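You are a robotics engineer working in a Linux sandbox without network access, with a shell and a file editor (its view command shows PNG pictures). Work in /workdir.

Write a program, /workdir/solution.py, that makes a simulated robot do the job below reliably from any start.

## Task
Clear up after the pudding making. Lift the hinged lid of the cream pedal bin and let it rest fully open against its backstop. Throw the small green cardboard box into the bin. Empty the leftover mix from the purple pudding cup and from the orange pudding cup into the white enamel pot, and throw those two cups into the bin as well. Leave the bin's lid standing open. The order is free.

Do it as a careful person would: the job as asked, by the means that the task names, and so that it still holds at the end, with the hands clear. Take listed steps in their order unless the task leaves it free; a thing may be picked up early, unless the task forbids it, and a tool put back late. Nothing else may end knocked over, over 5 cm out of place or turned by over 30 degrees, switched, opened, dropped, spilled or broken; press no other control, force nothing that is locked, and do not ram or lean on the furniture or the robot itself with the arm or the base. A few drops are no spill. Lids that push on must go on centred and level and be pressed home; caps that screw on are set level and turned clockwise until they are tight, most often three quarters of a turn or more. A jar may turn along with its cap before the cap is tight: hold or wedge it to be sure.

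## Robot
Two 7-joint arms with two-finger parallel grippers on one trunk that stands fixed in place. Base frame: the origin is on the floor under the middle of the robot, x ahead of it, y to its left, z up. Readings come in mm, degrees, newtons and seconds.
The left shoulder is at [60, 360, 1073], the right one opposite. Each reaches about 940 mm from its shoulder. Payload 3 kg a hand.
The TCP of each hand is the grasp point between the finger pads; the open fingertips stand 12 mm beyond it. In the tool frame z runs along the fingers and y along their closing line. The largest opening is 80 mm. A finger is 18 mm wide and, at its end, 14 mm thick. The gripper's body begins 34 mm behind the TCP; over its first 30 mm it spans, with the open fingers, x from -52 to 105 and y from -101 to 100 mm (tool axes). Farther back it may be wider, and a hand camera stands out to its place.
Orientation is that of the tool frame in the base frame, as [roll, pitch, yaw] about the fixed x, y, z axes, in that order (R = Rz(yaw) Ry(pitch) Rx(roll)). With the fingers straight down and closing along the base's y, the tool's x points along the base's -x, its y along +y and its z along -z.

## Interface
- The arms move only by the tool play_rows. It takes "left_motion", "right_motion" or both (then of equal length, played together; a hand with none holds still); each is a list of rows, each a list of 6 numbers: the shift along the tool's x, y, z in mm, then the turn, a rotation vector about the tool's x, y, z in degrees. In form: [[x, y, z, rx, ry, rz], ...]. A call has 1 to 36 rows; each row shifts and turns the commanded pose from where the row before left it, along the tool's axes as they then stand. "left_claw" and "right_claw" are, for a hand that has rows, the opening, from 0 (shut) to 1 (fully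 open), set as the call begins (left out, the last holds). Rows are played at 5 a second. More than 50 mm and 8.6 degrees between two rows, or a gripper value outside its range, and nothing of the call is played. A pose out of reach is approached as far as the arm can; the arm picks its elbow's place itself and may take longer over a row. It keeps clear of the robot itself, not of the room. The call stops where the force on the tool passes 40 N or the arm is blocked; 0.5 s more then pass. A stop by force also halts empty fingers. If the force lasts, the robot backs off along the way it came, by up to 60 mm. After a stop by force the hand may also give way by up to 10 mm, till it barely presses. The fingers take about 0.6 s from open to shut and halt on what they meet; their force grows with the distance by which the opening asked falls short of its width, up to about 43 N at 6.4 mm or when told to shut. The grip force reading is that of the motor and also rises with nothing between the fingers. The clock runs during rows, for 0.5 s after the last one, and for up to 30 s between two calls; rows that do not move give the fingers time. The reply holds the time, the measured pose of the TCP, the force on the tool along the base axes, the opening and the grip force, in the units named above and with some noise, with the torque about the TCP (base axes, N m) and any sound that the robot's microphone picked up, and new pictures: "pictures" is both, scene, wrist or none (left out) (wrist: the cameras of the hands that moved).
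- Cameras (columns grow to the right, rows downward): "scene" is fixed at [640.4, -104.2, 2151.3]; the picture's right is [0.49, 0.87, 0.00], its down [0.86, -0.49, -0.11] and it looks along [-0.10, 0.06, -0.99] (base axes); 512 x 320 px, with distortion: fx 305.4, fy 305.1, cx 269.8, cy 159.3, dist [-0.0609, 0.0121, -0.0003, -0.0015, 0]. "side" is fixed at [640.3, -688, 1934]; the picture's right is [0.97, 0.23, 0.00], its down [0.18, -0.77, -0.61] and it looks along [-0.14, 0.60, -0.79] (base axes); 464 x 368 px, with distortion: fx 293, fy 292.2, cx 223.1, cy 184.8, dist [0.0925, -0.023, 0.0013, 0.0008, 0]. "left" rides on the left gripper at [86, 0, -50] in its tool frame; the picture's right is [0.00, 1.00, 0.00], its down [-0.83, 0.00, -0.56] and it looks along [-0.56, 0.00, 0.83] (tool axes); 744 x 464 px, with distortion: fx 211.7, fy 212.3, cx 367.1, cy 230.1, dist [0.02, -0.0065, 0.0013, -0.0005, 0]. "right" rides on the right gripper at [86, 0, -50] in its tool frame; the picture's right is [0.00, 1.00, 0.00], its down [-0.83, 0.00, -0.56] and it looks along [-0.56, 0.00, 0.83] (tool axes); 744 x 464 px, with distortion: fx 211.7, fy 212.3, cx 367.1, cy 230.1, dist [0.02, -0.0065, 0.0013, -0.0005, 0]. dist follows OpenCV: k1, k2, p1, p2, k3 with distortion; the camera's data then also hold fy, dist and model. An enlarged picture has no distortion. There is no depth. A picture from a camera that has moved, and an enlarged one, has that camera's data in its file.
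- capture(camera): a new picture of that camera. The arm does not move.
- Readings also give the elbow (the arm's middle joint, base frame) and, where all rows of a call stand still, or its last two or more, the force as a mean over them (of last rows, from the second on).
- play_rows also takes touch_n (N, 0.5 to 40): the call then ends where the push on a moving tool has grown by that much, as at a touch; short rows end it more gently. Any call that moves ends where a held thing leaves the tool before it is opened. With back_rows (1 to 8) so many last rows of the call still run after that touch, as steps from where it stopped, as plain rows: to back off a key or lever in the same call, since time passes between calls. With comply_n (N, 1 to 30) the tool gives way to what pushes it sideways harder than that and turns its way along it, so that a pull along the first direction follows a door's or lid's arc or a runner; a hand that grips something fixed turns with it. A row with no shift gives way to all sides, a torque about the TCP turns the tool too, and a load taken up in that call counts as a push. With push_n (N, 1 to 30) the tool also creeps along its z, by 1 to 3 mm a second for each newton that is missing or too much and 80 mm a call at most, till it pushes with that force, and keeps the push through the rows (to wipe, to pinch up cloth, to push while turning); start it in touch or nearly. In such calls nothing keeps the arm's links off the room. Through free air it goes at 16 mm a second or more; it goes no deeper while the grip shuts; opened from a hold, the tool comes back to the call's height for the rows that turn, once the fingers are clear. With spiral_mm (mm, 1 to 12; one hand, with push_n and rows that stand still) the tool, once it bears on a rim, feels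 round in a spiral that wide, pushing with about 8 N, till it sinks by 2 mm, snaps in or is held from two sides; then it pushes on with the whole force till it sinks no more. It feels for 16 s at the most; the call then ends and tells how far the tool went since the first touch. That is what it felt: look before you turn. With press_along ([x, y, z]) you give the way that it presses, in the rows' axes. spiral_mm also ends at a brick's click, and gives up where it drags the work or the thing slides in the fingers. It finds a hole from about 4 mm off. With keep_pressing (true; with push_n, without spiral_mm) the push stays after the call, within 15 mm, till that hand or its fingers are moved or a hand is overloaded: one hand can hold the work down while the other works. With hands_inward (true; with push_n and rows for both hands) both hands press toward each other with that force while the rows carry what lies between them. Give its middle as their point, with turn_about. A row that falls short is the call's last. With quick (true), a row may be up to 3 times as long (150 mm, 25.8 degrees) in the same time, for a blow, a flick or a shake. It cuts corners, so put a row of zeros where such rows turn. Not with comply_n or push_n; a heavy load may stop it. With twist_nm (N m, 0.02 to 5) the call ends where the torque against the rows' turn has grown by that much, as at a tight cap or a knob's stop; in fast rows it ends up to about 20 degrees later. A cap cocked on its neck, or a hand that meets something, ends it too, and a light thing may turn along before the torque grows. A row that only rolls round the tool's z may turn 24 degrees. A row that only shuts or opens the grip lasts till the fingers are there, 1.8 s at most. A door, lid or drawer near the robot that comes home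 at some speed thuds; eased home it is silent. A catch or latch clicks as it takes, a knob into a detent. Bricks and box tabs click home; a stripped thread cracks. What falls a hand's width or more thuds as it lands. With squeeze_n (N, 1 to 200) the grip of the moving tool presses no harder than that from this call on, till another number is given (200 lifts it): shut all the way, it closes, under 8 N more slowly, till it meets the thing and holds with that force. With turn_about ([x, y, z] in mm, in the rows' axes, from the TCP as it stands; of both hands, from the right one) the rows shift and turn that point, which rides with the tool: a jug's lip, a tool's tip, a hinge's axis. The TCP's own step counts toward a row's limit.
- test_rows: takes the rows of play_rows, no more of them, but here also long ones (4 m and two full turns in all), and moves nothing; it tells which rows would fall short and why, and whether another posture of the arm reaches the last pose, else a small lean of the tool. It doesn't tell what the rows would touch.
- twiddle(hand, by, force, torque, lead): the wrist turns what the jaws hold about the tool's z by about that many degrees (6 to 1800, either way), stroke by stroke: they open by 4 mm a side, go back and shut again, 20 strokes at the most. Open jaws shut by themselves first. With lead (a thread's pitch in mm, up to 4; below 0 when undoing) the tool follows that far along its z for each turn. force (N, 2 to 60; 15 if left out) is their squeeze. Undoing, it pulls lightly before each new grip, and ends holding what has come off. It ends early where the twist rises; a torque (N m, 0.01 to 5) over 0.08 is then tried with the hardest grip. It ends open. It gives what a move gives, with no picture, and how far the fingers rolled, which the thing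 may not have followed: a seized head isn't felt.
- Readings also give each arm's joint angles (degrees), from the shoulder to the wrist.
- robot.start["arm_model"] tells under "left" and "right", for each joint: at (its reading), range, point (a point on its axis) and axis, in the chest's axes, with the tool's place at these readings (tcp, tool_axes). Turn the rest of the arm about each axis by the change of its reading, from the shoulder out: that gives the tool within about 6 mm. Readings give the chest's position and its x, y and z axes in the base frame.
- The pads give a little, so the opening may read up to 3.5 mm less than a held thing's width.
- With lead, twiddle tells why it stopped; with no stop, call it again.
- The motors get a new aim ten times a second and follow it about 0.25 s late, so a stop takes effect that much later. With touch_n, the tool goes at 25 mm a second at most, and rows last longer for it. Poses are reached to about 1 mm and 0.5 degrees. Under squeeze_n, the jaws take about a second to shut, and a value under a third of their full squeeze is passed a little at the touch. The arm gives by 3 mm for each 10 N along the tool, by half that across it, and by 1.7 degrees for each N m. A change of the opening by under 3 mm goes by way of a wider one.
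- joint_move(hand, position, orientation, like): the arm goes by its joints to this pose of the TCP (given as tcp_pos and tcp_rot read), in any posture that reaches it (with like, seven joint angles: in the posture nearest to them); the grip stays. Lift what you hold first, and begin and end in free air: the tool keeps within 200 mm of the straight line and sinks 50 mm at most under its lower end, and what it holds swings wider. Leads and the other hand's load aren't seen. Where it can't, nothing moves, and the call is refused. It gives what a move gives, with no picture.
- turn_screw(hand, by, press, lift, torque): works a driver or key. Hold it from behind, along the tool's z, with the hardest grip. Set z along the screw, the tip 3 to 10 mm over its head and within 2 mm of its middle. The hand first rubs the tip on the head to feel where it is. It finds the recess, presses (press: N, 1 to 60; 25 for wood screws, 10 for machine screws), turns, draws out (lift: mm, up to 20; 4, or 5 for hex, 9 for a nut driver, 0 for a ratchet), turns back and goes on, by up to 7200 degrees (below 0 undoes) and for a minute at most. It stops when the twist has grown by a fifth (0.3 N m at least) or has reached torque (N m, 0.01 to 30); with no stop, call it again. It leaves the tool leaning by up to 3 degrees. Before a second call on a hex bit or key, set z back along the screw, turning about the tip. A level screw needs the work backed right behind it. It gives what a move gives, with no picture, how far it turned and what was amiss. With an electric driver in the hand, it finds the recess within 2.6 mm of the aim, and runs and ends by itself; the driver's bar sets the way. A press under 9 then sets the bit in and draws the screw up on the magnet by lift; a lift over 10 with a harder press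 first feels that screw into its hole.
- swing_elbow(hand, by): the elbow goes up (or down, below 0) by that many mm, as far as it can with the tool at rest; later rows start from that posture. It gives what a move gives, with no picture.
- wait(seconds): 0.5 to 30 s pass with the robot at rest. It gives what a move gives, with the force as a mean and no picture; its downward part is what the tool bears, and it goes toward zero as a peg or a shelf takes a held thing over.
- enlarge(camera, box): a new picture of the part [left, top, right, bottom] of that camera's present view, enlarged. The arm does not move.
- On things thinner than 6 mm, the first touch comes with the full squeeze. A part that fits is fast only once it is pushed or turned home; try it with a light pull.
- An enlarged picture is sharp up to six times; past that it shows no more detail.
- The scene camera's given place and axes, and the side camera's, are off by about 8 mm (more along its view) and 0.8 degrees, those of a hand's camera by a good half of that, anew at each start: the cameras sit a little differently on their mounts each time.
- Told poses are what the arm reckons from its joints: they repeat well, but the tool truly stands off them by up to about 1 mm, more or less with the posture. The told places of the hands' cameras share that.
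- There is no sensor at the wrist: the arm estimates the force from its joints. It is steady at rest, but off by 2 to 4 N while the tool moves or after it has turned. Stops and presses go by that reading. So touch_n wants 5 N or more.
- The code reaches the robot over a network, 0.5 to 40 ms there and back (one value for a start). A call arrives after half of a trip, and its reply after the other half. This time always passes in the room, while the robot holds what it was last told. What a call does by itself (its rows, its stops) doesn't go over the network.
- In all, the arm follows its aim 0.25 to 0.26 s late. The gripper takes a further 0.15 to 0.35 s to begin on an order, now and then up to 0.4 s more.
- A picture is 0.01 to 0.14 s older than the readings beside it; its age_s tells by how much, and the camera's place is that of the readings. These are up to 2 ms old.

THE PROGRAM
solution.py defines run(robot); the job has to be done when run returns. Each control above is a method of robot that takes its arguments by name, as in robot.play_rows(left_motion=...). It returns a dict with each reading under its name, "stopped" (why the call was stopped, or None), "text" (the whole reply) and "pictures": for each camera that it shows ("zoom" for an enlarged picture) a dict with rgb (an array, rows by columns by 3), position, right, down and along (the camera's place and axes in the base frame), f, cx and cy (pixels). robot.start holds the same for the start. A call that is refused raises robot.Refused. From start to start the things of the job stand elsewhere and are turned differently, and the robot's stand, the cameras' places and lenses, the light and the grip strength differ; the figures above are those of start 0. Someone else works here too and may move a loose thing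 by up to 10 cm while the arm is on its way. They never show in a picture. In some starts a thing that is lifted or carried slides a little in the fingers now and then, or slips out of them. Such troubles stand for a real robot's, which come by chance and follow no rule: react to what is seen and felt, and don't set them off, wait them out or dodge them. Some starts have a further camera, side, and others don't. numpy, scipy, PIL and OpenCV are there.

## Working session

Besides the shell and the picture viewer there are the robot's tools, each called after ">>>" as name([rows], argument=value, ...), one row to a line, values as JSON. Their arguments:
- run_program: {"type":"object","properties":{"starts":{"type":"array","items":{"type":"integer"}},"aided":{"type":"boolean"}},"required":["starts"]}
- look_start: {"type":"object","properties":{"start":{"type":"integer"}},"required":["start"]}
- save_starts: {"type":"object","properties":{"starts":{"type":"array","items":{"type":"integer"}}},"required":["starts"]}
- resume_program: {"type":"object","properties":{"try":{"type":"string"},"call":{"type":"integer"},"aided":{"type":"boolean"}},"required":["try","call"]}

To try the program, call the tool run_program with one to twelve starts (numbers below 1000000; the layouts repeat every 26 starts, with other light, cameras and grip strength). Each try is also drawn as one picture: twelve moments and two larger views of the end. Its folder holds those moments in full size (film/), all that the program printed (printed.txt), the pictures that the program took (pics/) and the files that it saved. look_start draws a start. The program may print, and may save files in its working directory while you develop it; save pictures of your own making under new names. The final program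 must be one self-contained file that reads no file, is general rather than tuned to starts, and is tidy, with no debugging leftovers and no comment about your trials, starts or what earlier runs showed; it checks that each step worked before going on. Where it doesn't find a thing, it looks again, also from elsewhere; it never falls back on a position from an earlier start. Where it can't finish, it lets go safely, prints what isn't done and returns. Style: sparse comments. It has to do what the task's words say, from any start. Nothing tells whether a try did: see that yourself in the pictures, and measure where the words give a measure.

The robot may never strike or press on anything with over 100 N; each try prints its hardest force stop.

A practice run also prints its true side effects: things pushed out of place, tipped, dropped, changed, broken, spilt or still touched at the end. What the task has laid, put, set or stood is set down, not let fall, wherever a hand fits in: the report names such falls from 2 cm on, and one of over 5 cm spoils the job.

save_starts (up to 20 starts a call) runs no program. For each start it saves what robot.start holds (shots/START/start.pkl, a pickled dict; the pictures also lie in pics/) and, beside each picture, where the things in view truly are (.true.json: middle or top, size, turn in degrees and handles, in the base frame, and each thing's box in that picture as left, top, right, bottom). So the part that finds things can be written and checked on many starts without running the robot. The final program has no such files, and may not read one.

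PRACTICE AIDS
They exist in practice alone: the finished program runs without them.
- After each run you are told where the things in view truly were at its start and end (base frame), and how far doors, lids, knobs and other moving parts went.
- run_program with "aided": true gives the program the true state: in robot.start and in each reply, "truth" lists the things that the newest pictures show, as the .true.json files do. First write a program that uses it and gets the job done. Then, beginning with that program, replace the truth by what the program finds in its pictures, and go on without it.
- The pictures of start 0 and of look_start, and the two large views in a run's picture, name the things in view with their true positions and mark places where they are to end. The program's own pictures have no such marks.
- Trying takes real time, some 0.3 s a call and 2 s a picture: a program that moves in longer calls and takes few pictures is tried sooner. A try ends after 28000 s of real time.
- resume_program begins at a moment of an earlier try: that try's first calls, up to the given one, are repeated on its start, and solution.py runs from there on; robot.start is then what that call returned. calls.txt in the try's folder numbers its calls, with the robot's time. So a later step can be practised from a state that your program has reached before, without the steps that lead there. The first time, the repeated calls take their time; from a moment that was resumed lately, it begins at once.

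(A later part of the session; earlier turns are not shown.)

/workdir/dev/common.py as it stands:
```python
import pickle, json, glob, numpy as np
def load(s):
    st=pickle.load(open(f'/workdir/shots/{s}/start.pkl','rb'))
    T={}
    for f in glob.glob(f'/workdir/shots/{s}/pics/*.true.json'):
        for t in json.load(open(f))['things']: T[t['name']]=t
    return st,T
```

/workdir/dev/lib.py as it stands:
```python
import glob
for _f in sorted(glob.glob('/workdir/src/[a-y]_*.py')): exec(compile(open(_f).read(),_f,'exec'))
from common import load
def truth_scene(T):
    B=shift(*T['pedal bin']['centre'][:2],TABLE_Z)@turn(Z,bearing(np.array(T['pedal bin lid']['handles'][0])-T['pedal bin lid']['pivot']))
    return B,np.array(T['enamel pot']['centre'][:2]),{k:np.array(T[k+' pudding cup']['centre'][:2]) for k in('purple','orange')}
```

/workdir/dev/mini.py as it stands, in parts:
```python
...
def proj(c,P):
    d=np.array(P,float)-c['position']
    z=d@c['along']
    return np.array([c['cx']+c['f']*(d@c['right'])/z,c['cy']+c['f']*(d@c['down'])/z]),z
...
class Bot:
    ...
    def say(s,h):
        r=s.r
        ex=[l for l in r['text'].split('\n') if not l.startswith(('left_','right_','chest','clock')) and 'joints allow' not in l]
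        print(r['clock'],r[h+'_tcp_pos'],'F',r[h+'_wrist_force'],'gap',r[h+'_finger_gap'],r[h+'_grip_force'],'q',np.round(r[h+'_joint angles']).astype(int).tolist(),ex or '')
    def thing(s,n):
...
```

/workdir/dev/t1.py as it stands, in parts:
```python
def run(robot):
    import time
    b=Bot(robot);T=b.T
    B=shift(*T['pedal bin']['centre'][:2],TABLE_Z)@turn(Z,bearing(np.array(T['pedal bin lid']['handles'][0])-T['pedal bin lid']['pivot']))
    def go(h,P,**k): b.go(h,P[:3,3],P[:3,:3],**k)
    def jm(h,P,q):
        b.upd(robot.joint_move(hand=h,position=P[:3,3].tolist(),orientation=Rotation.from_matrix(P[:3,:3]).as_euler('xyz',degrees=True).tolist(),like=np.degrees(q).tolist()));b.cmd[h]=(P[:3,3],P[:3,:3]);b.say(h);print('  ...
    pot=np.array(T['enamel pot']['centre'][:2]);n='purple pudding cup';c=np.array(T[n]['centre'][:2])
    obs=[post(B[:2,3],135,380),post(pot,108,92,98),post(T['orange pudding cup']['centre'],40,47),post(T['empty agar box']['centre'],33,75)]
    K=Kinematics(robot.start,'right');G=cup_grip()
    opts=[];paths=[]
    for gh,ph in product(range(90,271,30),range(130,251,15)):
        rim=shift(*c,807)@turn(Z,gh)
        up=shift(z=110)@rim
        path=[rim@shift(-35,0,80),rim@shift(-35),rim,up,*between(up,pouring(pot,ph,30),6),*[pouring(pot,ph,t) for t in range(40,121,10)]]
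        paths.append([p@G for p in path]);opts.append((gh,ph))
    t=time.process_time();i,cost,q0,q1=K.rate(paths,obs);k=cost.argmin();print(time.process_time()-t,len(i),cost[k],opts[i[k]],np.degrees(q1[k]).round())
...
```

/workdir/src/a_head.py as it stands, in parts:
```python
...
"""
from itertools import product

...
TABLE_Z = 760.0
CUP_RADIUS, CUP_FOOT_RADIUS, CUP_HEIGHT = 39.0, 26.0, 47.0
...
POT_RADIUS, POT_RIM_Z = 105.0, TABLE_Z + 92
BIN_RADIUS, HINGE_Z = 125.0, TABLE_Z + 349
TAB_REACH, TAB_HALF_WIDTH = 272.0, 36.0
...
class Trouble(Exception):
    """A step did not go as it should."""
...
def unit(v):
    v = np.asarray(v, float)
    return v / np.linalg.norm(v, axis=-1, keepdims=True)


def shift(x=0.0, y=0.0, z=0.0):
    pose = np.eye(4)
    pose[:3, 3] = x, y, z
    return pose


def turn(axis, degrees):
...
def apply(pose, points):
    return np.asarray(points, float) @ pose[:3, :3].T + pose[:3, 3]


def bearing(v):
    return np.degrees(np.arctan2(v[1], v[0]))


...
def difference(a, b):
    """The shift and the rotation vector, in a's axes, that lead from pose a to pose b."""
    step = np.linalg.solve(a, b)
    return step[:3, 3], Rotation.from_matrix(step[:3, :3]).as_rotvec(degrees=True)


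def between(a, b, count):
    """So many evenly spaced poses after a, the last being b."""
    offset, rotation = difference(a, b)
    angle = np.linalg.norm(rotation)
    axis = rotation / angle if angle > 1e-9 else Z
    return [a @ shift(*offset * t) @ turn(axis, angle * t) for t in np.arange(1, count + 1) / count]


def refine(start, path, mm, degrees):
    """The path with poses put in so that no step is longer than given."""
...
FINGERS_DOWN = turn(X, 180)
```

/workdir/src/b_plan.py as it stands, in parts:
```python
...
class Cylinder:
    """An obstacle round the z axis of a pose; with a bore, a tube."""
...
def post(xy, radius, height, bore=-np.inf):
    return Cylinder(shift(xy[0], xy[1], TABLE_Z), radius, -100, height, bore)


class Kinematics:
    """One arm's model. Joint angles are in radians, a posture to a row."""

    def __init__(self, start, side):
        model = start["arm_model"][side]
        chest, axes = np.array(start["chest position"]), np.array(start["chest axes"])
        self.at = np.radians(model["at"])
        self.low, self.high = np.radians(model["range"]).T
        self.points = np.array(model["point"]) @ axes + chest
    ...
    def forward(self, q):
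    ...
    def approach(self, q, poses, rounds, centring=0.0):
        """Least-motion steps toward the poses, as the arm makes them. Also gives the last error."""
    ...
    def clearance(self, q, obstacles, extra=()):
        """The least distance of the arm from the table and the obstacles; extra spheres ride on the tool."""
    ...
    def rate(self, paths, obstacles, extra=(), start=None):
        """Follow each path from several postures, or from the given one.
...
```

View /tmp/a.png

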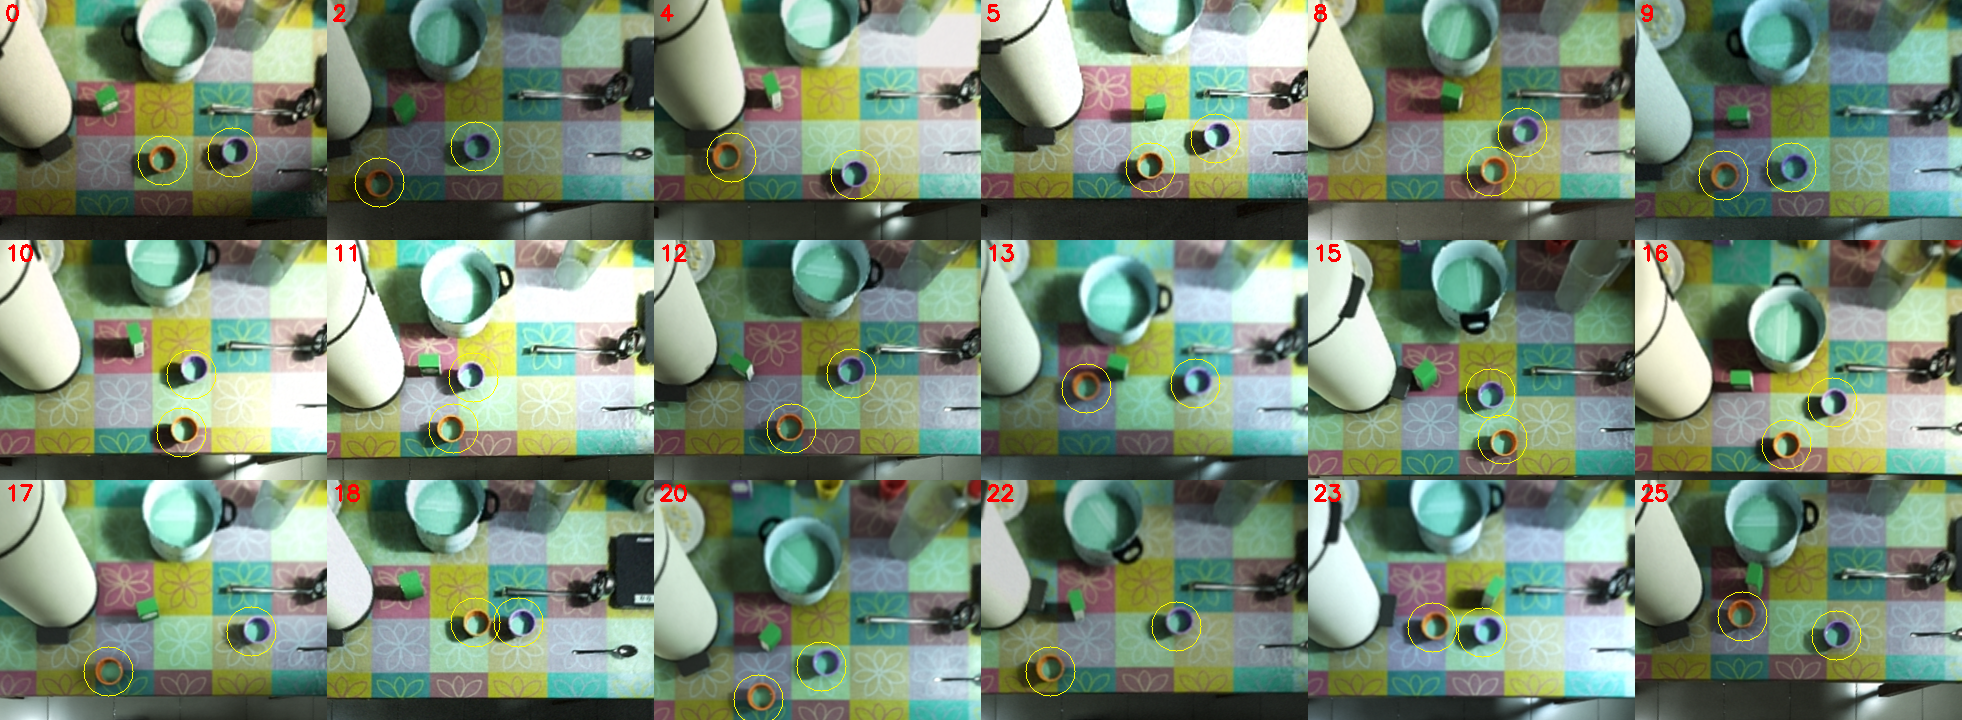

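```bash
cd /workdir/src; python3 - <<'E'
p='b_plan.py';s=open(p).read()
s=s.replace('''class Kinematics:''','''class Clutter:
    """The crowded back of the table, beside and behind the pot."""

    def __init__(self, pot):
        self.pot = pot

    def distance(self, points):
        x, y, z = np.moveaxis(points - (*self.pot, TABLE_Z), -1, 0)
        beside = np.max([z - 150, -70 - x, 170 - np.hypot(x, y)], 0)
        return np.minimum(beside, np.maximum(z - 260, 170 - x))


class Kinematics:''')
open(p,'w').write(s)
E
cat > c_paths.py <<'E'


# Paths

TAB_OPENING = 32.0
# The tool's pose in the frame of a cup's rim: the pads hold the wall under the flange, and the
# hand leans away from the pouring lip, which lies on x.
CUP_GRIP = shift(-4, 0, -18) @ turn(Y, -28) @ FINGERS_DOWN
OPEN_FINGERS = np.array([(0, y, z, 11) for y in (-48, 48) for z in (1, -22)], float)
HELD_CUP = np.array([(*apply(np.linalg.inv(CUP_GRIP), (0, 0, -20)), 42)])
POUR_TILTS = (0, 12, 24, 36, 48, 60, 72, 84, 96, 108)


def lid_frame(bin_pose, angle):
    """Origin on the hinge, x toward the tab, z out of the lid's top."""
    return bin_pose @ shift(-BIN_RADIUS, 0, HINGE_Z - TABLE_Z) @ turn(Y, -angle)


def lid_path(bin_pose, start, end, first_slant, last_slant, skew, flip):
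    """Slide one fingertip under the tab, swing the lid up on it, and draw the hand back."""
    def hold(angle, back=0.0, under=0.0):
        slant = np.interp(angle, [0, first_slant - last_slant + 10], [first_slant, last_slant])
        tip = shift(TAB_REACH - 14 + 0.12 * abs(skew), 0, -under) @ turn(Z, skew) @ turn(Y, -slant)
        return lid_frame(bin_pose, angle) @ tip @ shift(12 + back, 0, TAB_OPENING / 2) @ turn(Y, -90) @ turn(Z, flip)

    swing = [hold(angle) for angle in np.linspace(start, end, 13)]
    return [hold(start, 70, 10), hold(start, 0, 10), *swing, hold(end, 45), shift(z=35) @ hold(end, 70)]


def cup_pick_path(xy, heading):
    """Come down beside the cup's middle and slide the pads in under its flange, then lift."""
    rim = shift(*xy, TABLE_Z + CUP_HEIGHT) @ turn(Z, heading)
    return [rim @ shift(x, 0, z) @ CUP_GRIP for x, z in ((-26, 190), (-26, 70), (-26, 0), (0, 0), (0, 125))]


def pour_path(pot, heading):
    """Tip the cup about its lip over the pot's middle; the mix runs toward heading."""
    def tipped(tilt, height):
        lip = shift(*pot, POT_RIM_Z + height) @ turn(Z, heading) @ shift(-10) @ turn(Y, tilt)
        return lip @ shift(-CUP_RADIUS) @ CUP_GRIP

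    heights = np.interp(POUR_TILTS, [0, 36, 60, 85, 110], [85, 42, 32, 40, 60])
    return [tipped(tilt, height) for tilt, height in zip(POUR_TILTS, heights)]


def top_pick_path(point, heading, lean):
    """Grip at a point from above, closing across heading, then lift."""
    grip = shift(*point) @ turn(Z, heading) @ turn(Y, -lean) @ FINGERS_DOWN
    ready = shift(z=45) @ grip @ shift(z=-30)
    return [shift(z=110) @ ready, ready, grip @ shift(z=-30), grip, shift(z=125) @ grip]


def throw_path(start, bin_xy, heading, lean, roll):
    """Rise beside the bin, move over it and lower the hand to its mouth."""
    drop = shift(*bin_xy, HINGE_Z + 25) @ turn(Z, heading) @ turn(Y, -lean) @ FINGERS_DOWN @ turn(Z, roll)
    over = shift(z=85) @ drop
    away = start[:2, 3] - bin_xy
    beside = bin_xy + unit(away) * max(np.linalg.norm(away), 290)
    path = between(start, over, 10)
    stations = np.array([start[:3, 3], (*beside, over[2, 3] - 20), over[:3, 3]])
    for k, pose in enumerate(path, 1):
        pose[:3, 3] = [np.interp(k, [0, 6, 10], column) for column in stations.T]
    return [start, *path, drop]
E
cat > d_hand.py <<'E'


# The robot

class Hand:
    """One arm with its gripper and camera."""

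    def __init__(self, robot, side):
        self.robot, self.side, self.reading = robot, side, robot.start
        self.model = Kinematics(robot.start, side)
        self.aim = self.measured()
        self.lens = View(robot.start["pictures"][side], np.eye(4))
        self.camera = np.linalg.solve(self.aim, self.lens.pose)
        self.mount_error = np.eye(4)

    def read(self, name):
        return np.array(self.reading[f"{self.side}_{name}"], float)

    def measured(self):
        pose = shift(*self.read("tcp_pos"))
        pose[:3, :3] = Rotation.from_euler("xyz", self.read("tcp_rot"), degrees=True).as_matrix()
        return pose

    @property
    def posture(self):
        return np.radians(self.read("joint angles"))

    @property
    def gap(self):
        return float(self.read("finger_gap"))

    def rows(self, poses):
        return [np.concatenate(difference(a, b)).tolist() for a, b in zip([self.aim, *poses], poses)]

    def reaches(self, path):
        reply = self.robot.test_rows(**{f"{self.side}_motion": self.rows(path)})
        return "fall short" not in reply["text"]

    def arrive(self, reading, pose):
        self.reading = reading
        offset, rotation = difference(self.measured(), pose)
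        if reading["stopped"] or np.linalg.norm(offset) > 6 or np.linalg.norm(rotation) > 3:
            self.aim = self.measured()
            raise Trouble(f"the {self.side} hand stopped short: {reading['stopped'] or 'out of reach'}")
        self.aim = pose

    def follow(self, path, mm=35.0, degrees=7.0, rest=0, **options):
        """Move through the poses in rows no longer than given, then stand still for some rows."""
        poses = refine(self.aim, path, mm, degrees)
        poses += [poses[-1] if poses else self.aim] * rest
        for k in range(0, len(poses), 36):
            part = poses[k:k + 36]
            self.arrive(self.robot.play_rows(**{f"{self.side}_motion": self.rows(part)}, **options), part[-1])

    def grip(self, opening, squeeze=200):
        """Work the fingers until they stand still; gives their gap."""
        self.follow([], rest=4, squeeze_n=squeeze, **{f"{self.side}_claw": opening / 80})
        for _ in range(4):
            before = self.gap
            self.reading = self.robot.wait(seconds=0.5)
            if abs(self.gap - before) < 0.5:
                break
        return self.gap

    def swing_gap(self, a, b, obstacles, extra):
        return self.model.clearance(np.linspace(a, b, 16)[1:], obstacles, extra).min()

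    def swing(self, pose, posture):
        """Go to the pose by the joints."""
        angles = Rotation.from_matrix(pose[:3, :3]).as_euler("xyz", degrees=True)
        try:
            reading = self.robot.joint_move(hand=self.side, position=pose[:3, 3].tolist(),
                                            orientation=angles.tolist(), like=np.degrees(posture).tolist())
        except self.robot.Refused as refusal:
            raise Trouble(f"the {self.side} arm refused a move: {refusal}") from None
        self.arrive(reading, pose)

    def travel(self, pose, posture, obstacles, extra=OPEN_FINGERS):
        """Go to the pose and posture through free air, by way of another posture where needed."""
        now = self.posture
        wanted = min(45, 0.8 * self.model.clearance(np.array([now, posture]), obstacles, extra).min())
        spread = np.random.default_rng(0).normal(size=(150, 7)) * np.linspace(0, 0.6, 150)[:, None]
        vias = np.clip((now + posture) / 2 + spread, self.model.low + 0.15, self.model.high - 0.15)
        routes = np.concatenate([np.linspace(now, vias, 9)[1:], np.linspace(vias, posture, 9)[1:]])
        gaps = self.model.clearance(routes.reshape(-1, 7), obstacles, extra).reshape(16, -1).min(0)
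        best = np.argmax(np.minimum(gaps, wanted))
        if gaps[best] < min(wanted, 8):
            raise Trouble(f"the {self.side} arm has no free way")
        if best > 0 or np.abs(posture - now).max() > 1.6:
            tcp, tool, _, _ = self.model.forward(vias[best][None])
            via = shift(*tcp[0])
            via[:3, :3] = Rotation.from_matrix(tool[0]).as_matrix()
            self.swing(via, vias[best])
        self.swing(pose, posture)

    def enlarge(self, box):
        reply = self.robot.enlarge(camera=self.side, box=[int(v) for v in box])
        return View(reply["pictures"]["zoom"], self.mount_error)

    def look_wide(self):
        """A picture of what lies ahead of the fingers."""
        height, width = self.lens.rgb.shape[:2]
        return self.enlarge([0.17 * width, 0, 0.83 * width, 0.66 * height])

    def look(self, point, radius):
        """An enlarged picture of a ball round the point."""
        x, y, depth = apply(np.linalg.inv(self.measured() @ self.camera @ self.mount_error), point)
        size = np.array(self.lens.rgb.shape[1::-1])
        half = size / size[1] * np.clip(self.lens.f * radius / max(depth, 1), size[1] / 12, size[1] / 2)
        middle = np.clip(self.lens.centre + self.lens.f * np.array([x, y]) / max(depth, 1), half, size - half)
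        return self.enlarge([*(middle - half), *(middle + half)])
E
sed -i '/def swing_gap/,+2d' d_hand.py
cat > c_view.py <<'E'


# Seeing

class View:
    """An undistorted picture with its camera."""

    def __init__(self, picture, mount_error):
        self.rgb = np.asarray(picture["rgb"], np.float32)
        self.f, self.centre = picture["f"], np.array([picture["cx"], picture["cy"]])
        told = shift(*picture["position"])
        told[:3, :3] = np.column_stack([picture["right"], picture["down"], picture["along"]])
        self.pose = told @ mount_error

    def project(self, points):
        p = apply(np.linalg.inv(self.pose), points)
        return self.centre + self.f * p[..., :2] / np.maximum(p[..., 2:], 1)
E
cat > f_job.py <<'E'


# The job

CUPS = ("purple cup", "orange cup")
BOX = "green box"
# Places (x, y for the right arm, z, yaw) from which a hand looks over the table.
VIEWPOINTS = ((420, -260, 1330, 0), (400, -330, 1200, 50), (400, -200, 1200, -40))


class Job:
    def __init__(self, robot):
        self.robot = robot
        self.left, self.right = Hand(robot, "left"), Hand(robot, "right")
        self.bin, self.lid_angle, self.pot = None, 0.0, None
        self.places = {}
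        self.to_empty, self.to_throw = set(CUPS), [BOX, *CUPS]

    def obstacles(self, hand, without=None):
        found = [post((0, 0), 60, 1500)]
        other = self.left if hand is self.right else self.right
        found.append(Cylinder(other.aim, 140, -300, 12))
        if self.bin is not None:
            found.append(post(self.bin[:2, 3], BIN_RADIUS + 2, HINGE_Z - TABLE_Z))
            found.append(post(apply(self.bin, (130, 0, 0)), 50, 45))
            if without != "lid":
                lid = lid_frame(self.bin, self.lid_angle)
                found.append(Cylinder(lid @ shift(BIN_RADIUS), BIN_RADIUS + 3, -3, 29))
                found.append(Cylinder(lid @ shift(TAB_REACH - 38), 46, -3, 8))
        if self.pot is not None:
            found += [post(self.pot, POT_RADIUS + 45, POT_RIM_Z - TABLE_Z - 4, POT_RADIUS),
                      post(self.pot, POT_RADIUS + 3, POT_RIM_Z - TABLE_Z, POT_RADIUS - 7), Clutter(self.pot)]
        for name, place in self.places.items():
            if name != without:
                found.append(post(place.middle, place.radius, place.height))
        return found

    def choose(self, hand, paths, without=None, extra=OPEN_FINGERS, penalties=None, from_here=False):
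        """The safest of the paths, as (cost, its number, the posture to begin it in), or None."""
        start = hand.posture if from_here else None
        index, cost, first, _ = hand.model.rate(paths, self.obstacles(hand, without), extra, start)
        if not len(index):
            return None
        cost = cost + 0.08 * np.abs(first - hand.posture).max(1)
        if penalties is not None:
            cost = cost + np.asarray(penalties)[index]
        best = cost.argmin()
        return cost[best], index[best], first[best]

    def go(self, hand, poses):
        """Take the hand to the safest of these poses."""
        plan = self.choose(hand, [[pose] for pose in poses], penalties=0.15 * np.arange(len(poses)))
        if plan is None:
            raise Trouble(f"the {hand.side} hand cannot get to its viewpoint")
        hand.travel(poses[plan[1]], plan[2], self.obstacles(hand))

    def go_viewpoint(self, hand, number):
        x, y, z, yaw = VIEWPOINTS[number]
        side = 1 if hand is self.right else -1
        self.go(hand, [shift(x - out, side * (y - out), z) @ turn(Z, 180 + side * yaw) @ FINGERS_DOWN
                       for out in (0, 50, 100)])

    def park(self, hand):
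        side = 1 if hand is self.right else -1
        self.go(hand, [shift(290, -side * 560, 1350) @ turn(Z, 180) @ FINGERS_DOWN])

    # The lid

    def plan_lid(self, end):
        styles = list(product((0, 15), (-35, -50, -65), (0, -25, 25), (90, -90)))
        paths = [lid_path(self.bin, self.lid_angle, end, *style) for style in styles]
        penalties = [abs(skew) / 80 - slant / 100 for _, slant, skew, _ in styles]
        plans = [(self.choose(hand, paths, "lid", (), penalties), hand) for hand in (self.left, self.right)]
        plans = [(*plan, hand) for plan, hand in plans if plan]
        if not plans:
            raise Trouble("neither arm can swing the lid")
        cost, number, posture, hand = min(plans, key=lambda plan: plan[0])
        self.note = cost, hand.side, styles[number]
        return hand, paths[number], posture

    # Picking up

    def plan_pick(self, name):
        place = self.places[name]
        if name in CUPS and place.upright:
            picks = [cup_pick_path(place.middle[:2], heading) for heading in range(0, 360, 20)]
            paths, penalties = picks, None
            if name in self.to_empty:
                pours = [pour_path(self.pot, heading) for heading in POUR_HEADINGS]
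                paths = [[*pick, *between(pick[-1], pour[0], 7), *pour[1:]] for pick in picks for pour in pours]
        else:
            styles = list(product(place.headings, (0, -15, 15, 30, -30, 45)))
            paths = [top_pick_path(place.grip_point, heading, lean) for heading, lean in styles]
            penalties = [abs(lean) / 100 for _, lean in styles]
        plan = self.choose(self.right, paths, name, penalties=penalties)
        return plan and (plan[0], name, paths[plan[1]], plan[2])

    def plan_throw(self, extra):
        hand = self.right
        styles = [(heading, 0, 0) for heading in range(0, 360, 30)]
        styles += list(product((-30, 0, 30, 60, 90), (20, 40), (0, 45, 135, 180, 225, 315)))
        paths = [throw_path(hand.aim, self.bin[:2, 3], *style) for style in styles]
        penalties = [lean / 100 + abs(path[-1][2, 1]) for (_, lean, _), path in zip(styles, paths)]
        plan = self.choose(hand, paths, extra=extra, penalties=penalties, from_here=True)
        if plan is None:
            raise Trouble("there is no free way to the bin")
        self.note = plan[0], styles[plan[1]]
        return paths[plan[1]]
E
sed -i 's/^POUR_TILTS.*/&\nPOUR_HEADINGS = range(120, 286, 15)/' c_paths.py
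cat > e_place.py <<'E'


class Place:
    """Where a loose thing lies, and how it can be gripped from above."""

    def __init__(self, middle, radius, height, grip_point, headings, upright=False):
        self.middle, self.radius, self.height = np.asarray(middle, float), radius, height
        self.grip_point, self.headings, self.upright = np.asarray(grip_point, float), headings, upright
E
cd ../dev; cat > plan_all.py <<'E'
from lib import *
import time,sys
class Fake:
    def __init__(s,st):s.start=st
def put(h,pose,q):
    h.reading=dict(h.reading);h.reading[h.side+'_joint angles']=np.degrees(q);h.aim=pose
def fol(h,path):
    q=h.posture[None]
    for p in refine(h.aim,path,40,8): q,e=h.model.approach(q,p[None],3)
    put(h,path[-1],q[0])
vias=[0]
def sw(h,pose,q): vias[0]+=1;put(h,pose,q)
Hand.swing=sw
for s in (map(int,sys.argv[1:]) if sys.argv[1:] else range(26)):
    st,T=load(s);B,pot,cups=truth_scene(T);J=Job(Fake(st));t=time.time();vias[0]=0
    J.park(J.left);J.park(J.right)
    J.bin=B;J.pot=pot;bx=T['empty agar box']
    J.places={k+' cup':Place([*v,783],39,47,[*v,783],[],True) for k,v in cups.items()}
    J.places[BOX]=Place(bx['centre'],32,75,[*bx['centre'][:2],826],[bx['yaw']+k for k in(0,180,90,270)])
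    out=f'{s}'
    try:
        h,path,q=J.plan_lid(94.5);out+=f' lid {J.note[0]:.1f} {J.note[1]} {J.note[2]}'
        h.travel(path[0],q,J.obstacles(h),());fol(h,path);J.lid_angle=94;J.park(h);h=J.right
        while J.to_throw:
            J.go_viewpoint(h,0)
            plans=[p for p in map(J.plan_pick,J.to_throw) if p]
            if not plans: raise Trouble('no pick '+str(J.to_throw))
            c,n,path,q=min(plans,key=lambda p:p[0]);out+=f' | {n[:3]} {c:.1f} g{bearing(path[0][:,0])%360:.0f}'
            h.travel(path[0],q,J.obstacles(h));fol(h,path);J.to_throw.remove(n);del J.places[n]
            if n!=BOX: out+=f' p{bearing(path[-9][:,0])%360:.0f}';fol(h,path[:-8:-1]);fol(h,[shift(z=50)@h.aim])
            fol(h,J.plan_throw(HELD_CUP));out+=f' t{J.note[0]:.1f} {J.note[1]}'
    except Trouble as e: out+=' !!! '+str(e)
    print(out.replace(', ',','),vias[0],f'{time.time()-t:.0f}s')
E
python3 plan_all.py
```

```text
0 lid 1.9 left (15,-65,0,-90) | gre 2.6 g205 !!! there is no free way to the bin 7 2s
1 lid 3.5 left (15,-50,-25,90) | gre 2.4 g217 !!! there is no free way to the bin 7 2s
2 lid 2.6 left (15,-65,25,-90) | gre 1.8 g138 !!! there is no free way to the bin 6 2s
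3 lid 2.6 left (15,-65,25,-90) | gre 1.4 g207 !!! there is no free way to the bin 6 2s
4 lid 2.5 left (15,-65,0,-90) | gre 2.0 g293 !!! there is no free way to the bin 7 1s
5 lid 2.5 left (15,-65,0,-90) | gre 1.0 g188 !!! there is no free way to the bin 6 2s
6 lid 2.3 left (15,-65,0,-90) | gre 2.1 g305 !!! there is no free way to the bin 7 2s
7 lid 2.0 left (15,-50,0,90) | gre 5.4 g131 !!! there is no free way to the bin 6 1s
8 lid 2.2 left (15,-65,0,90) | gre 1.6 g164 !!! there is no free way to the bin 7 2s
9 lid 3.2 left (15,-65,25,-90) | gre 1.5 g181 !!! there is no free way to the bin 6 2s
10 lid 2.0 left (15,-65,0,90) | gre 1.7 g287 !!! there is no free way to the bin 8 2s
11 lid 2.0 left (15,-65,0,90) | gre 4.5 g270 !!! there is no free way to the bin 8 1s
12 lid 2.8 left (15,-65,25,-90) | gre 1.4 g238 !!! there is no free way to the bin 6 2s
13 lid 2.3 left (15,-65,0,90) | gre 2.3 g164 !!! there is no free way to the bin 7 2s
14 lid 2.0 left (15,-35,-25,-90) | gre 1.7 g166 !!! there is no free way to the bin 7 3s
15 lid 2.0 left (15,-35,-25,-90) | gre 2.1 g134 !!! there is no free way to the bin 9 2s
16 lid 2.2 left (15,-50,0,90) | ora 4.8 g160 p240 !!! there is no free way to the bin 6 1s
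17 lid 2.4 left (15,-65,0,-90) | gre 1.1 g198 !!! there is no free way to the bin 6 2s
18 lid 3.1 left (15,-65,25,-90) | gre 1.4 g287 !!! there is no free way to the bin 6 2s
19 lid 2.0 left (15,-65,0,-90) | pur 2.8 g220 p285 !!! there is no free way to the bin 8 2s
20 lid 2.4 left (15,-50,25,-90) | gre 1.4 g142 !!! there is no free way to the bin 7 2s
21 lid 2.3 left (15,-50,0,-90) | gre 3.9 g186 !!! there is no free way to the bin 6 2s
22 lid 2.0 left (15,-35,-25,-90) | gre 1.5 g196 !!! there is no free way to the bin 8 2s
23 lid 2.0 left (15,-35,-25,-90) | gre 1.6 g149 !!! there is no free way to the bin 7 2s
24 lid 2.7 left (15,-65,25,-90) | gre 2.2 g271 !!! there is no free way to the bin 6 2s
25 lid 2.2 left (15,-65,0,-90) | pur 4.5 g220 p285 !!! there is no free way to the bin 6 2s
```

```bash
cd /workdir/src; sed -i 's/BIN_RADIUS + 2, HINGE_Z - TABLE_Z))/BIN_RADIUS + 2, HINGE_Z - TABLE_Z, BIN_RADIUS - 12))/' f_job.py; cd ../dev; python3 plan_all.py | sed 's/ lid[^|]*//'
```

```text
0| gre 2.6 g205 t3.1 (0,40,0) | pur 2.8 g140 p270 t1.7 (0,40,0) | ora 2.8 g160 p270 t1.7 (0,40,0) 13 6s
1| gre 2.4 g217 t2.1 (30,40,0) | pur 2.7 g180 p270 !!! there is no free way to the bin 10 4s
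2| gre 1.8 g138 t5.1 (60,40,225) !!! no pick ['purple cup','orange cup'] 7 4s
3| gre 1.4 g207 t4.8 (60,40,225) !!! no pick ['purple cup','orange cup'] 7 3s
4| gre 2.0 g293 t2.4 (30,20,180) !!! no pick ['purple cup','orange cup'] 8 2s
5| gre 1.0 g188 t2.0 (0,40,0) !!! no pick ['purple cup','orange cup'] 8 3s
6| gre 2.1 g305 t1.8 (30,40,0) | pur 5.5 g220 p285 t1.8 (30,40,0) !!! no pick ['orange cup'] 12 3s
7| gre 5.4 g131 !!! there is no free way to the bin 6 1s
8| gre 1.6 g164 !!! there is no free way to the bin 7 2s
9| gre 1.5 g181 t2.3 (0,40,0) | pur 3.3 g180 p285 !!! there is no free way to the bin 9 3s
10| gre 1.7 g287 !!! there is no free way to the bin 8 2s
11| gre 4.5 g270 !!! there is no free way to the bin 8 1s
12| gre 1.4 g238 t2.0 (0,40,0) | ora 2.9 g200 p270 t2.2 (30,40,0) | pur 3.0 g300 p270 t2.2 (30,40,0) 13 4s
13| gre 2.3 g164 !!! there is no free way to the bin 7 2s
14| gre 1.7 g166 t2.0 (30,20,180) | pur 2.5 g220 p285 t1.4 (30,20,0) | ora 2.9 g180 p285 t1.4 (30,20,0) 12 4s
15| gre 2.1 g134 t2.0 (30,20,180) | pur 2.6 g220 p285 t1.4 (30,20,0) | ora 3.0 g200 p285 t1.4 (30,20,0) 14 4s
16| ora 4.8 g160 p240 !!! there is no free way to the bin 6 2s
17| gre 1.1 g198 t1.8 (0,40,0) | pur 2.4 g160 p270 t2.7 (0,20,180) | ora 5.5 g120 p270 t2.7 (0,20,180) 11 4s
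18| gre 1.4 g287 t2.1 (30,40,0) !!! no pick ['purple cup','orange cup'] 8 3s
19| pur 2.8 g220 p285 t1.7 (0,40,0) | ora 3.0 g200 p285 t1.7 (0,40,0) !!! no pick ['green box'] 13 3s
20| gre 1.4 g142 t2.1 (30,20,180) | pur 2.4 g200 p285 t1.6 (0,40,0) | ora 2.7 g180 p285 t1.6 (30,20,0) 12 4s
21| gre 3.9 g186 t1.7 (0,20,0) | pur 4.3 g220 p285 t1.9 (30,40,0) | ora 10.7 g160 p285 t1.9 (30,40,0) 12 4s
22| gre 1.5 g196 t4.8 (60,40,225) | pur 2.6 g140 p285 t1.7 (30,40,0) | ora 5.8 g0 p285 t1.7 (30,40,0) 14 5s
23| gre 1.6 g149 t2.1 (30,20,180) !!! no pick ['purple cup','orange cup'] 8 3s
24| gre 2.2 g271 t3.0 (30,40,0) !!! no pick ['purple cup','orange cup'] 8 3s
25| pur 4.5 g220 p285 t1.8 (30,40,0) | gre 4.9 g167 t2.8 (90,40,0) | ora 7.6 g80 p285 t1.8 (30,40,0) 12 3s
```

```bash
cd /workdir/src; python3 - <<'E'
p='c_paths.py';s=open(p).read()
a=s.index('def pour_path');b=s.index('def top_pick_path')
s=s[:a]+'''def pour_path(spot, lip, first_bearing, last_bearing):
    """Tip the cup about a point of its lip, held over the spot, with the fingers along these bearings."""
    path = []
    for tilt in POUR_TILTS:
        height = np.interp(tilt, [0, 36, 60, 85, 110], [85, 42, 36, 48, 66])
        tool = turn(Y, tilt) @ shift(-CUP_RADIUS) @ turn(Z, lip) @ CUP_GRIP
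        heading = np.interp(tilt, [0, 80], [first_bearing, last_bearing]) - bearing(tool[:, 2])
        path.append(shift(*spot, POT_RIM_Z + height) @ turn(Z, heading) @ shift(-12) @ tool)
    return path


'''+s[b:]
a=s.index('def throw_path')
s=s[:a]+'''def throw_path(start, beside, drop):
    """Rise to a place beside the bin, move over it and lower the hand to its mouth."""
    over = shift(z=65) @ drop
    path = between(start, over, 10)
    stations = np.array([start[:3, 3], (*beside, over[2, 3]), over[:3, 3]])
    for k, pose in enumerate(path, 1):
        pose[:3, 3] = [np.interp(k, [0, 6, 10], column) for column in stations.T]
    return [start, *path, drop]
'''
s=s.replace("POUR_HEADINGS = range(120, 286, 15)\n","").replace("(0, 12, 24, 36, 48, 60, 72, 84, 96, 108)","(0, 9, 18, 27, 36, 48, 60, 72, 84, 96, 106)")
open(p,'w').write(s)
p='f_job.py';s=open(p).read()
a=s.index('        if self.pot is not None:');b=s.index('        for name, place in')
s=s[:a]+'''        if self.pot is not None:
            height = POT_RIM_Z - TABLE_Z
            found += [post(self.pot[:2, 3], POT_RADIUS + 3, height, POT_RADIUS - 7),
                      post(apply(self.pot, (POT_RADIUS + 5, 0, 0)), 45, height - 4), Clutter(self.pot[:2, 3])]
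'''+s[b:]
a=s.index('    def choose');b=s.index('    def go(')
s=s[:a]+'''    def rank(self, hand, paths, without=None, extra=OPEN_FINGERS, penalties=None, from_here=False):
        """Plans for those of the paths that the arm can follow, the safest first."""
        if not len(paths):
            return []
        start = hand.posture if from_here else None
        index, cost, first, _ = hand.model.rate(paths, self.obstacles(hand, without), extra, start)
        cost = cost + 0.08 * np.abs(first - hand.posture).max(1)
        if penalties is not None:
            cost = cost + np.asarray(penalties)[index]
        plans = {}
        for k in np.argsort(cost):
            plans.setdefault(index[k], Plan(cost[k], index[k], paths[index[k]], first[k]))
        return list(plans.values())

'''+s[b:]
s=s.replace('''        plan = self.choose(hand, [[pose] for pose in poses], penalties=0.15 * np.arange(len(poses)))
        if plan is None:''','''        plans = self.rank(hand, [[pose] for pose in poses], penalties=0.15 * np.arange(len(poses)))
        if not plans:''').replace("hand.travel(poses[plan[1]], plan[2], self","hand.travel(plans[0].path[0], plans[0].posture, self")
a=s.index('        plans = [(self.choose(hand, paths, "lid"')
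s=s[:a]+'''        plans = [(plan, hand) for hand in (self.left, self.right)
                 for plan in self.rank(hand, paths, "lid", (), penalties)]
        if not plans:
            raise Trouble("neither arm can swing the lid")
        plan, hand = min(plans, key=lambda pair: pair[0].cost)
        self.note = plan.cost, hand.side, styles[plan.number]
        return hand, plan.path, plan.posture

    # Picking up

    def pours(self):
        pot = self.pot[:2, 3]
        out = unit(pot - self.right.model.shoulder[:2])
        styles = list(product((0, 22), (-42, 25, 42), (-40, 0, 30), (-45, -20, 20, 45, 70)))
        paths = [pour_path(pot - nearer * out, lip, bearing(out) + first, bearing(out) + last)
                 for nearer, lip, first, last in styles]
        self.styles = styles
        return paths, [nearer / 50 + abs(lip) / 150 for nearer, lip, _, _ in styles]

    def plan_pick(self, name):
        hand, place = self.right, self.places[name]
        if not place.upright:
            styles = list(product(place.headings, (0, -15, 15, 30, -30, 45)))
            paths = [top_pick_path(place.grip_point, heading, lean) for heading, lean in styles]
            return self.rank(hand, paths, name, penalties=[abs(lean) / 100 for _, lean in styles])
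        picks = self.rank(hand, [cup_pick_path(place.middle[:2], heading) for heading in range(0, 360, 15)], name)
        if name not in self.to_empty:
            return picks
        paths, penalties = self.pours()
        pours = self.rank(hand, paths, name, penalties=penalties)
        pairs = list(product(picks[:12], pours[:6]))
        paths = [[*pick.path, *between(pick.path[-1], pour.path[0], 8), *pour.path[1:]] for pick, pour in pairs]
        plans = self.rank(hand, paths, name, penalties=[(pick.cost + pour.cost) / 2 for pick, pour in pairs])
        if plans: self.notes[name] = [round(float(p.cost), 1) for p in pairs[plans[0].number]], self.styles[pairs[plans[0].number][1].number]
        return plans

    def plan_throw(self, extra):
        hand, middle = self.right, self.bin[:2, 3]
        front = unit(self.bin[:2, 0] + 1.5 * unit(hand.model.shoulder[:2] - middle))
        away = hand.aim[:2, 3] - middle
        besides = [middle + unit(away) * max(np.linalg.norm(away), 290), middle + (-260, -160), middle + (-270, -40)]
        styles = list(product(besides, (15, 45), (-15, 20, 55), (25, 45), range(0, 360, 45)))
        paths = [throw_path(hand.aim, beside, shift(*middle + nearer * front, HINGE_Z + 25) @ turn(Z, heading)
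                            @ turn(Y, -lean) @ FINGERS_DOWN @ turn(Z, roll))
                 for beside, nearer, heading, lean, roll in styles]
        penalties = [style[1] / 80 + style[3] / 100 + abs(path[-1][2, 1]) for style, path in zip(styles, paths)]
        plans = self.rank(hand, paths, extra=extra, penalties=penalties, from_here=True)
        if not plans:
            raise Trouble("there is no free way to the bin")
        self.note = plans[0].cost, styles[plans[0].number][1:]
        return plans[0].path
'''
s=s.replace('\n\nclass Job:','''
Plan = namedtuple("Plan", "cost number path posture")


class Job:''').replace("        self.places = {}\n","        self.places = {}\n        self.notes = {}\n")
open(p,'w').write(s)
p='a_head.py';s=open(p).read();s=s.replace("from itertools","from collections import namedtuple\nfrom itertools");open(p,'w').write(s)
p='../dev/plan_all.py';s=open(p).read()
s=s.replace("J.pot=pot;","J.pot=shift(*pot,760)@turn(Z,T['enamel pot']['yaw']+180)@shift(-24);")
s=s.replace("plans=[p for p in map(J.plan_pick,J.to_throw) if p]","plans=[(p.cost,n,p.path,p.posture) for n in J.to_throw for p in J.plan_pick(n)[:1]]")
s=s.replace("f' p{bearing(path[-9][:,0])%360:.0f}'","f' {J.notes[n]}'")
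open(p,'w').write(s)
E
cd ../dev; python3 - <<'E'
from lib import *
from mini import proj
ims=[]
for s in (0,1,15,16,22,13):
    st,T=load(s);c=st['pictures']['right'];p=T['enamel pot']['centre']
    xs,ys=np.meshgrid(p[0]+np.arange(170,-170,-1.5),p[1]+np.arange(170,-170,-1.5),indexing='ij')
    u,z=proj(c,np.stack([xs,ys,xs*0+852],-1));im=cv2.remap(c['rgb'],u[0].astype('f'),u[1].astype('f'),cv2.INTER_CUBIC)
    cv2.circle(im,(113,113),70,(255,0,0),1);a=np.radians(T['enamel pot']['yaw']);cv2.line(im,(113,113),(int(113-70*np.sin(a)),int(113-70*np.cos(a))),(255,0,0));ims.append(im)
cv2.imwrite('/tmp/a.png',np.hstack(ims)[...,::-1])
E
```

```text
(no output)
```

View /tmp/a.png

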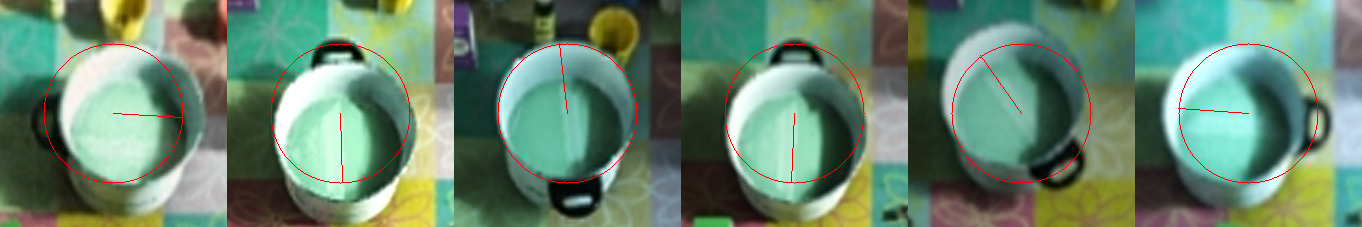

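```bash
cd /workdir/dev; python3 plan_all.py | sed 's/ lid[^|]*//'
```

```text
0| gre 2.3 g205 t2.6 (45,55,25,180) | pur 5.8 g195 ([1.4,3.7],(22,25,0,45)) t1.7 (15,20,25,0) | ora 5.8 g225 ([1.4,3.7],(22,25,0,45)) t1.7 (15,20,25,0) 12 7s
1| gre 1.8 g217 t2.3 (15,20,25,0) | ora 6.1 g315 ([1.5,3.9],(22,25,0,45)) t2.3 (15,20,25,0) | pur 6.7 g225 ([1.5,3.9],(22,25,0,45)) t2.4 (15,20,25,0) 14 6s
2| gre 1.4 g228 t2.4 (15,20,45,0) | pur 5.9 g225 ([1.3,3.9],(22,25,-40,45)) t2.3 (15,20,45,0) | ora 6.2 g0 ([1.7,3.9],(22,25,-40,45)) t2.3 (15,20,45,0) 13 6s
3| gre 1.0 g207 t2.5 (15,20,25,0) | ora 5.4 g180 ([1.3,3.4],(22,25,-40,45)) t2.3 (15,20,45,0) | pur 6.3 g195 ([1.5,3.4],(22,25,-40,45)) t2.3 (15,20,45,0) 12 6s
4| gre 2.5 g293 t2.4 (15,20,25,0) | pur 6.1 g195 ([1.5,3.5],(22,25,-40,45)) t2.4 (15,-15,25,0) !!! no pick ['orange cup'] 12 4s
5| gre 1.0 g188 t1.9 (15,-15,25,0) | pur 6.1 g240 ([1.4,4.0],(22,42,0,45)) t2.4 (15,-15,25,0) | ora 6.2 g210 ([1.4,4.0],(22,25,0,45)) t2.8 (15,-15,25,0) 12 6s
6| gre 1.6 g305 t1.8 (15,20,25,0) | ora 6.1 g240 ([1.4,3.9],(22,25,0,45)) t1.6 (15,20,25,0) | pur 6.6 g225 ([1.5,3.9],(22,25,0,45)) t1.6 (15,20,25,0) 13 6s
7| gre 3.2 g221 t3.7 (15,-15,25,0) | ora 6.9 g255 ([1.6,4.3],(22,-42,-40,-45)) !!! there is no free way to the bin 11 4s
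8| gre 1.4 g164 t2.6 (45,20,25,180) | pur 5.4 g210 ([1.3,3.5],(22,25,-40,45)) t3.8 (15,55,25,180) | ora 6.1 g195 ([1.4,3.5],(22,25,-40,45)) t2.9 (45,20,25,180) 13 5s
9| gre 1.5 g271 t1.9 (15,20,25,0) | pur 5.6 g210 ([1.4,3.6],(22,25,-40,45)) t2.2 (15,20,25,0) | ora 5.6 g315 ([1.5,3.6],(22,25,-40,45)) t2.2 (15,20,25,0) 12 6s
10| gre 1.3 g287 !!! there is no free way to the bin 8 2s
11| gre 3.1 g270 !!! there is no free way to the bin 8 2s
12| gre 1.4 g238 t2.0 (15,20,25,0) | pur 5.6 g210 ([1.3,3.6],(22,25,-40,45)) t2.3 (15,20,45,0) | ora 5.9 g270 ([1.6,3.6],(22,25,-40,45)) t2.3 (15,20,45,0) 12 6s
13| gre 1.7 g164 t2.5 (45,20,25,180) | ora 6.2 g330 ([1.5,4.0],(22,25,0,45)) t2.8 (45,55,25,180) | pur 6.5 g255 ([2.0,4.0],(22,25,0,45)) t2.8 (45,55,25,180) 14 5s
14| gre 1.4 g166 t2.2 (15,-15,25,0) | pur 5.8 g225 ([1.4,3.7],(22,25,0,45)) t1.6 (15,20,25,0) | ora 6.7 g255 ([1.8,3.7],(22,25,0,45)) t1.6 (15,20,25,0) 13 6s
15| gre 2.1 g134 t2.3 (15,20,25,180) | pur 5.7 g210 ([1.3,3.7],(22,25,0,45)) t1.7 (15,20,25,0) | ora 6.7 g225 ([1.9,3.7],(22,25,0,45)) t1.7 (15,20,25,0) 14 6s
16| ora 6.9 g240 ([1.9,3.9],(0,-42,-40,-45)) !!! there is no free way to the bin 7 2s
17| gre 1.1 g198 t1.8 (15,-15,25,0) | pur 6.0 g195 ([1.3,3.9],(22,25,0,45)) t2.1 (15,20,25,0) | ora 6.2 g285 ([1.5,3.9],(22,25,0,45)) t2.1 (15,20,25,0) 12 6s
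18| gre 1.3 g287 t2.4 (15,20,45,0) | ora 6.3 g210 ([1.3,4.1],(22,25,-40,45)) t3.6 (15,20,45,0) | pur 6.3 g180 ([1.3,4.1],(22,25,-40,45)) t3.6 (15,20,45,0) 12 7s
19| gre 1.5 g206 t2.0 (15,20,25,0) | pur 6.1 g210 ([1.3,3.9],(22,25,0,45)) t1.6 (15,20,25,0) | ora 6.2 g225 ([1.5,3.9],(22,25,0,45)) t1.6 (15,20,25,0) 14 6s
20| gre 1.2 g142 t2.5 (15,55,25,225) | ora 6.8 g210 ([1.5,4.0],(0,-42,-40,-45)) t2.6 (15,-15,25,0) | pur 6.9 g210 ([1.5,4.0],(0,-42,-40,-45)) t2.7 (15,-15,25,0) 12 5s
21| gre 1.6 g186 t1.9 (15,-15,25,0) | pur 5.9 g210 ([1.4,3.8],(22,25,0,45)) t1.7 (15,20,25,0) | ora 6.3 g330 ([1.9,3.8],(22,25,0,45)) t1.7 (15,20,25,0) 13 6s
22| gre 1.1 g286 t2.5 (45,55,25,180) | pur 6.0 g240 ([1.4,3.9],(22,25,-40,45)) t2.0 (15,20,25,0) | ora 6.4 g270 ([1.3,4.2],(22,25,0,45)) t2.0 (15,20,25,0) 14 6s
23| gre 1.2 g149 t2.4 (45,55,25,180) | pur 5.8 g165 ([1.5,3.7],(22,25,-40,45)) t2.4 (15,20,45,0) | ora 6.2 g330 ([2.4,3.7],(22,25,-40,45)) t2.4 (15,20,45,0) 13 5s
24| gre 2.0 g271 t2.6 (15,20,25,0) | ora 6.1 g255 ([1.3,4.0],(22,25,0,45)) t2.1 (15,20,45,0) | pur 7.1 g225 ([1.8,4.0],(22,25,0,45)) t2.1 (15,20,45,0) 12 5s
25| gre 1.6 g347 t1.9 (15,20,25,0) | pur 6.1 g210 ([1.4,4.0],(22,25,0,45)) t1.7 (15,20,25,0) | ora 6.3 g345 ([1.8,4.0],(22,25,0,45)) t1.7 (15,20,25,0) 14 6s
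```

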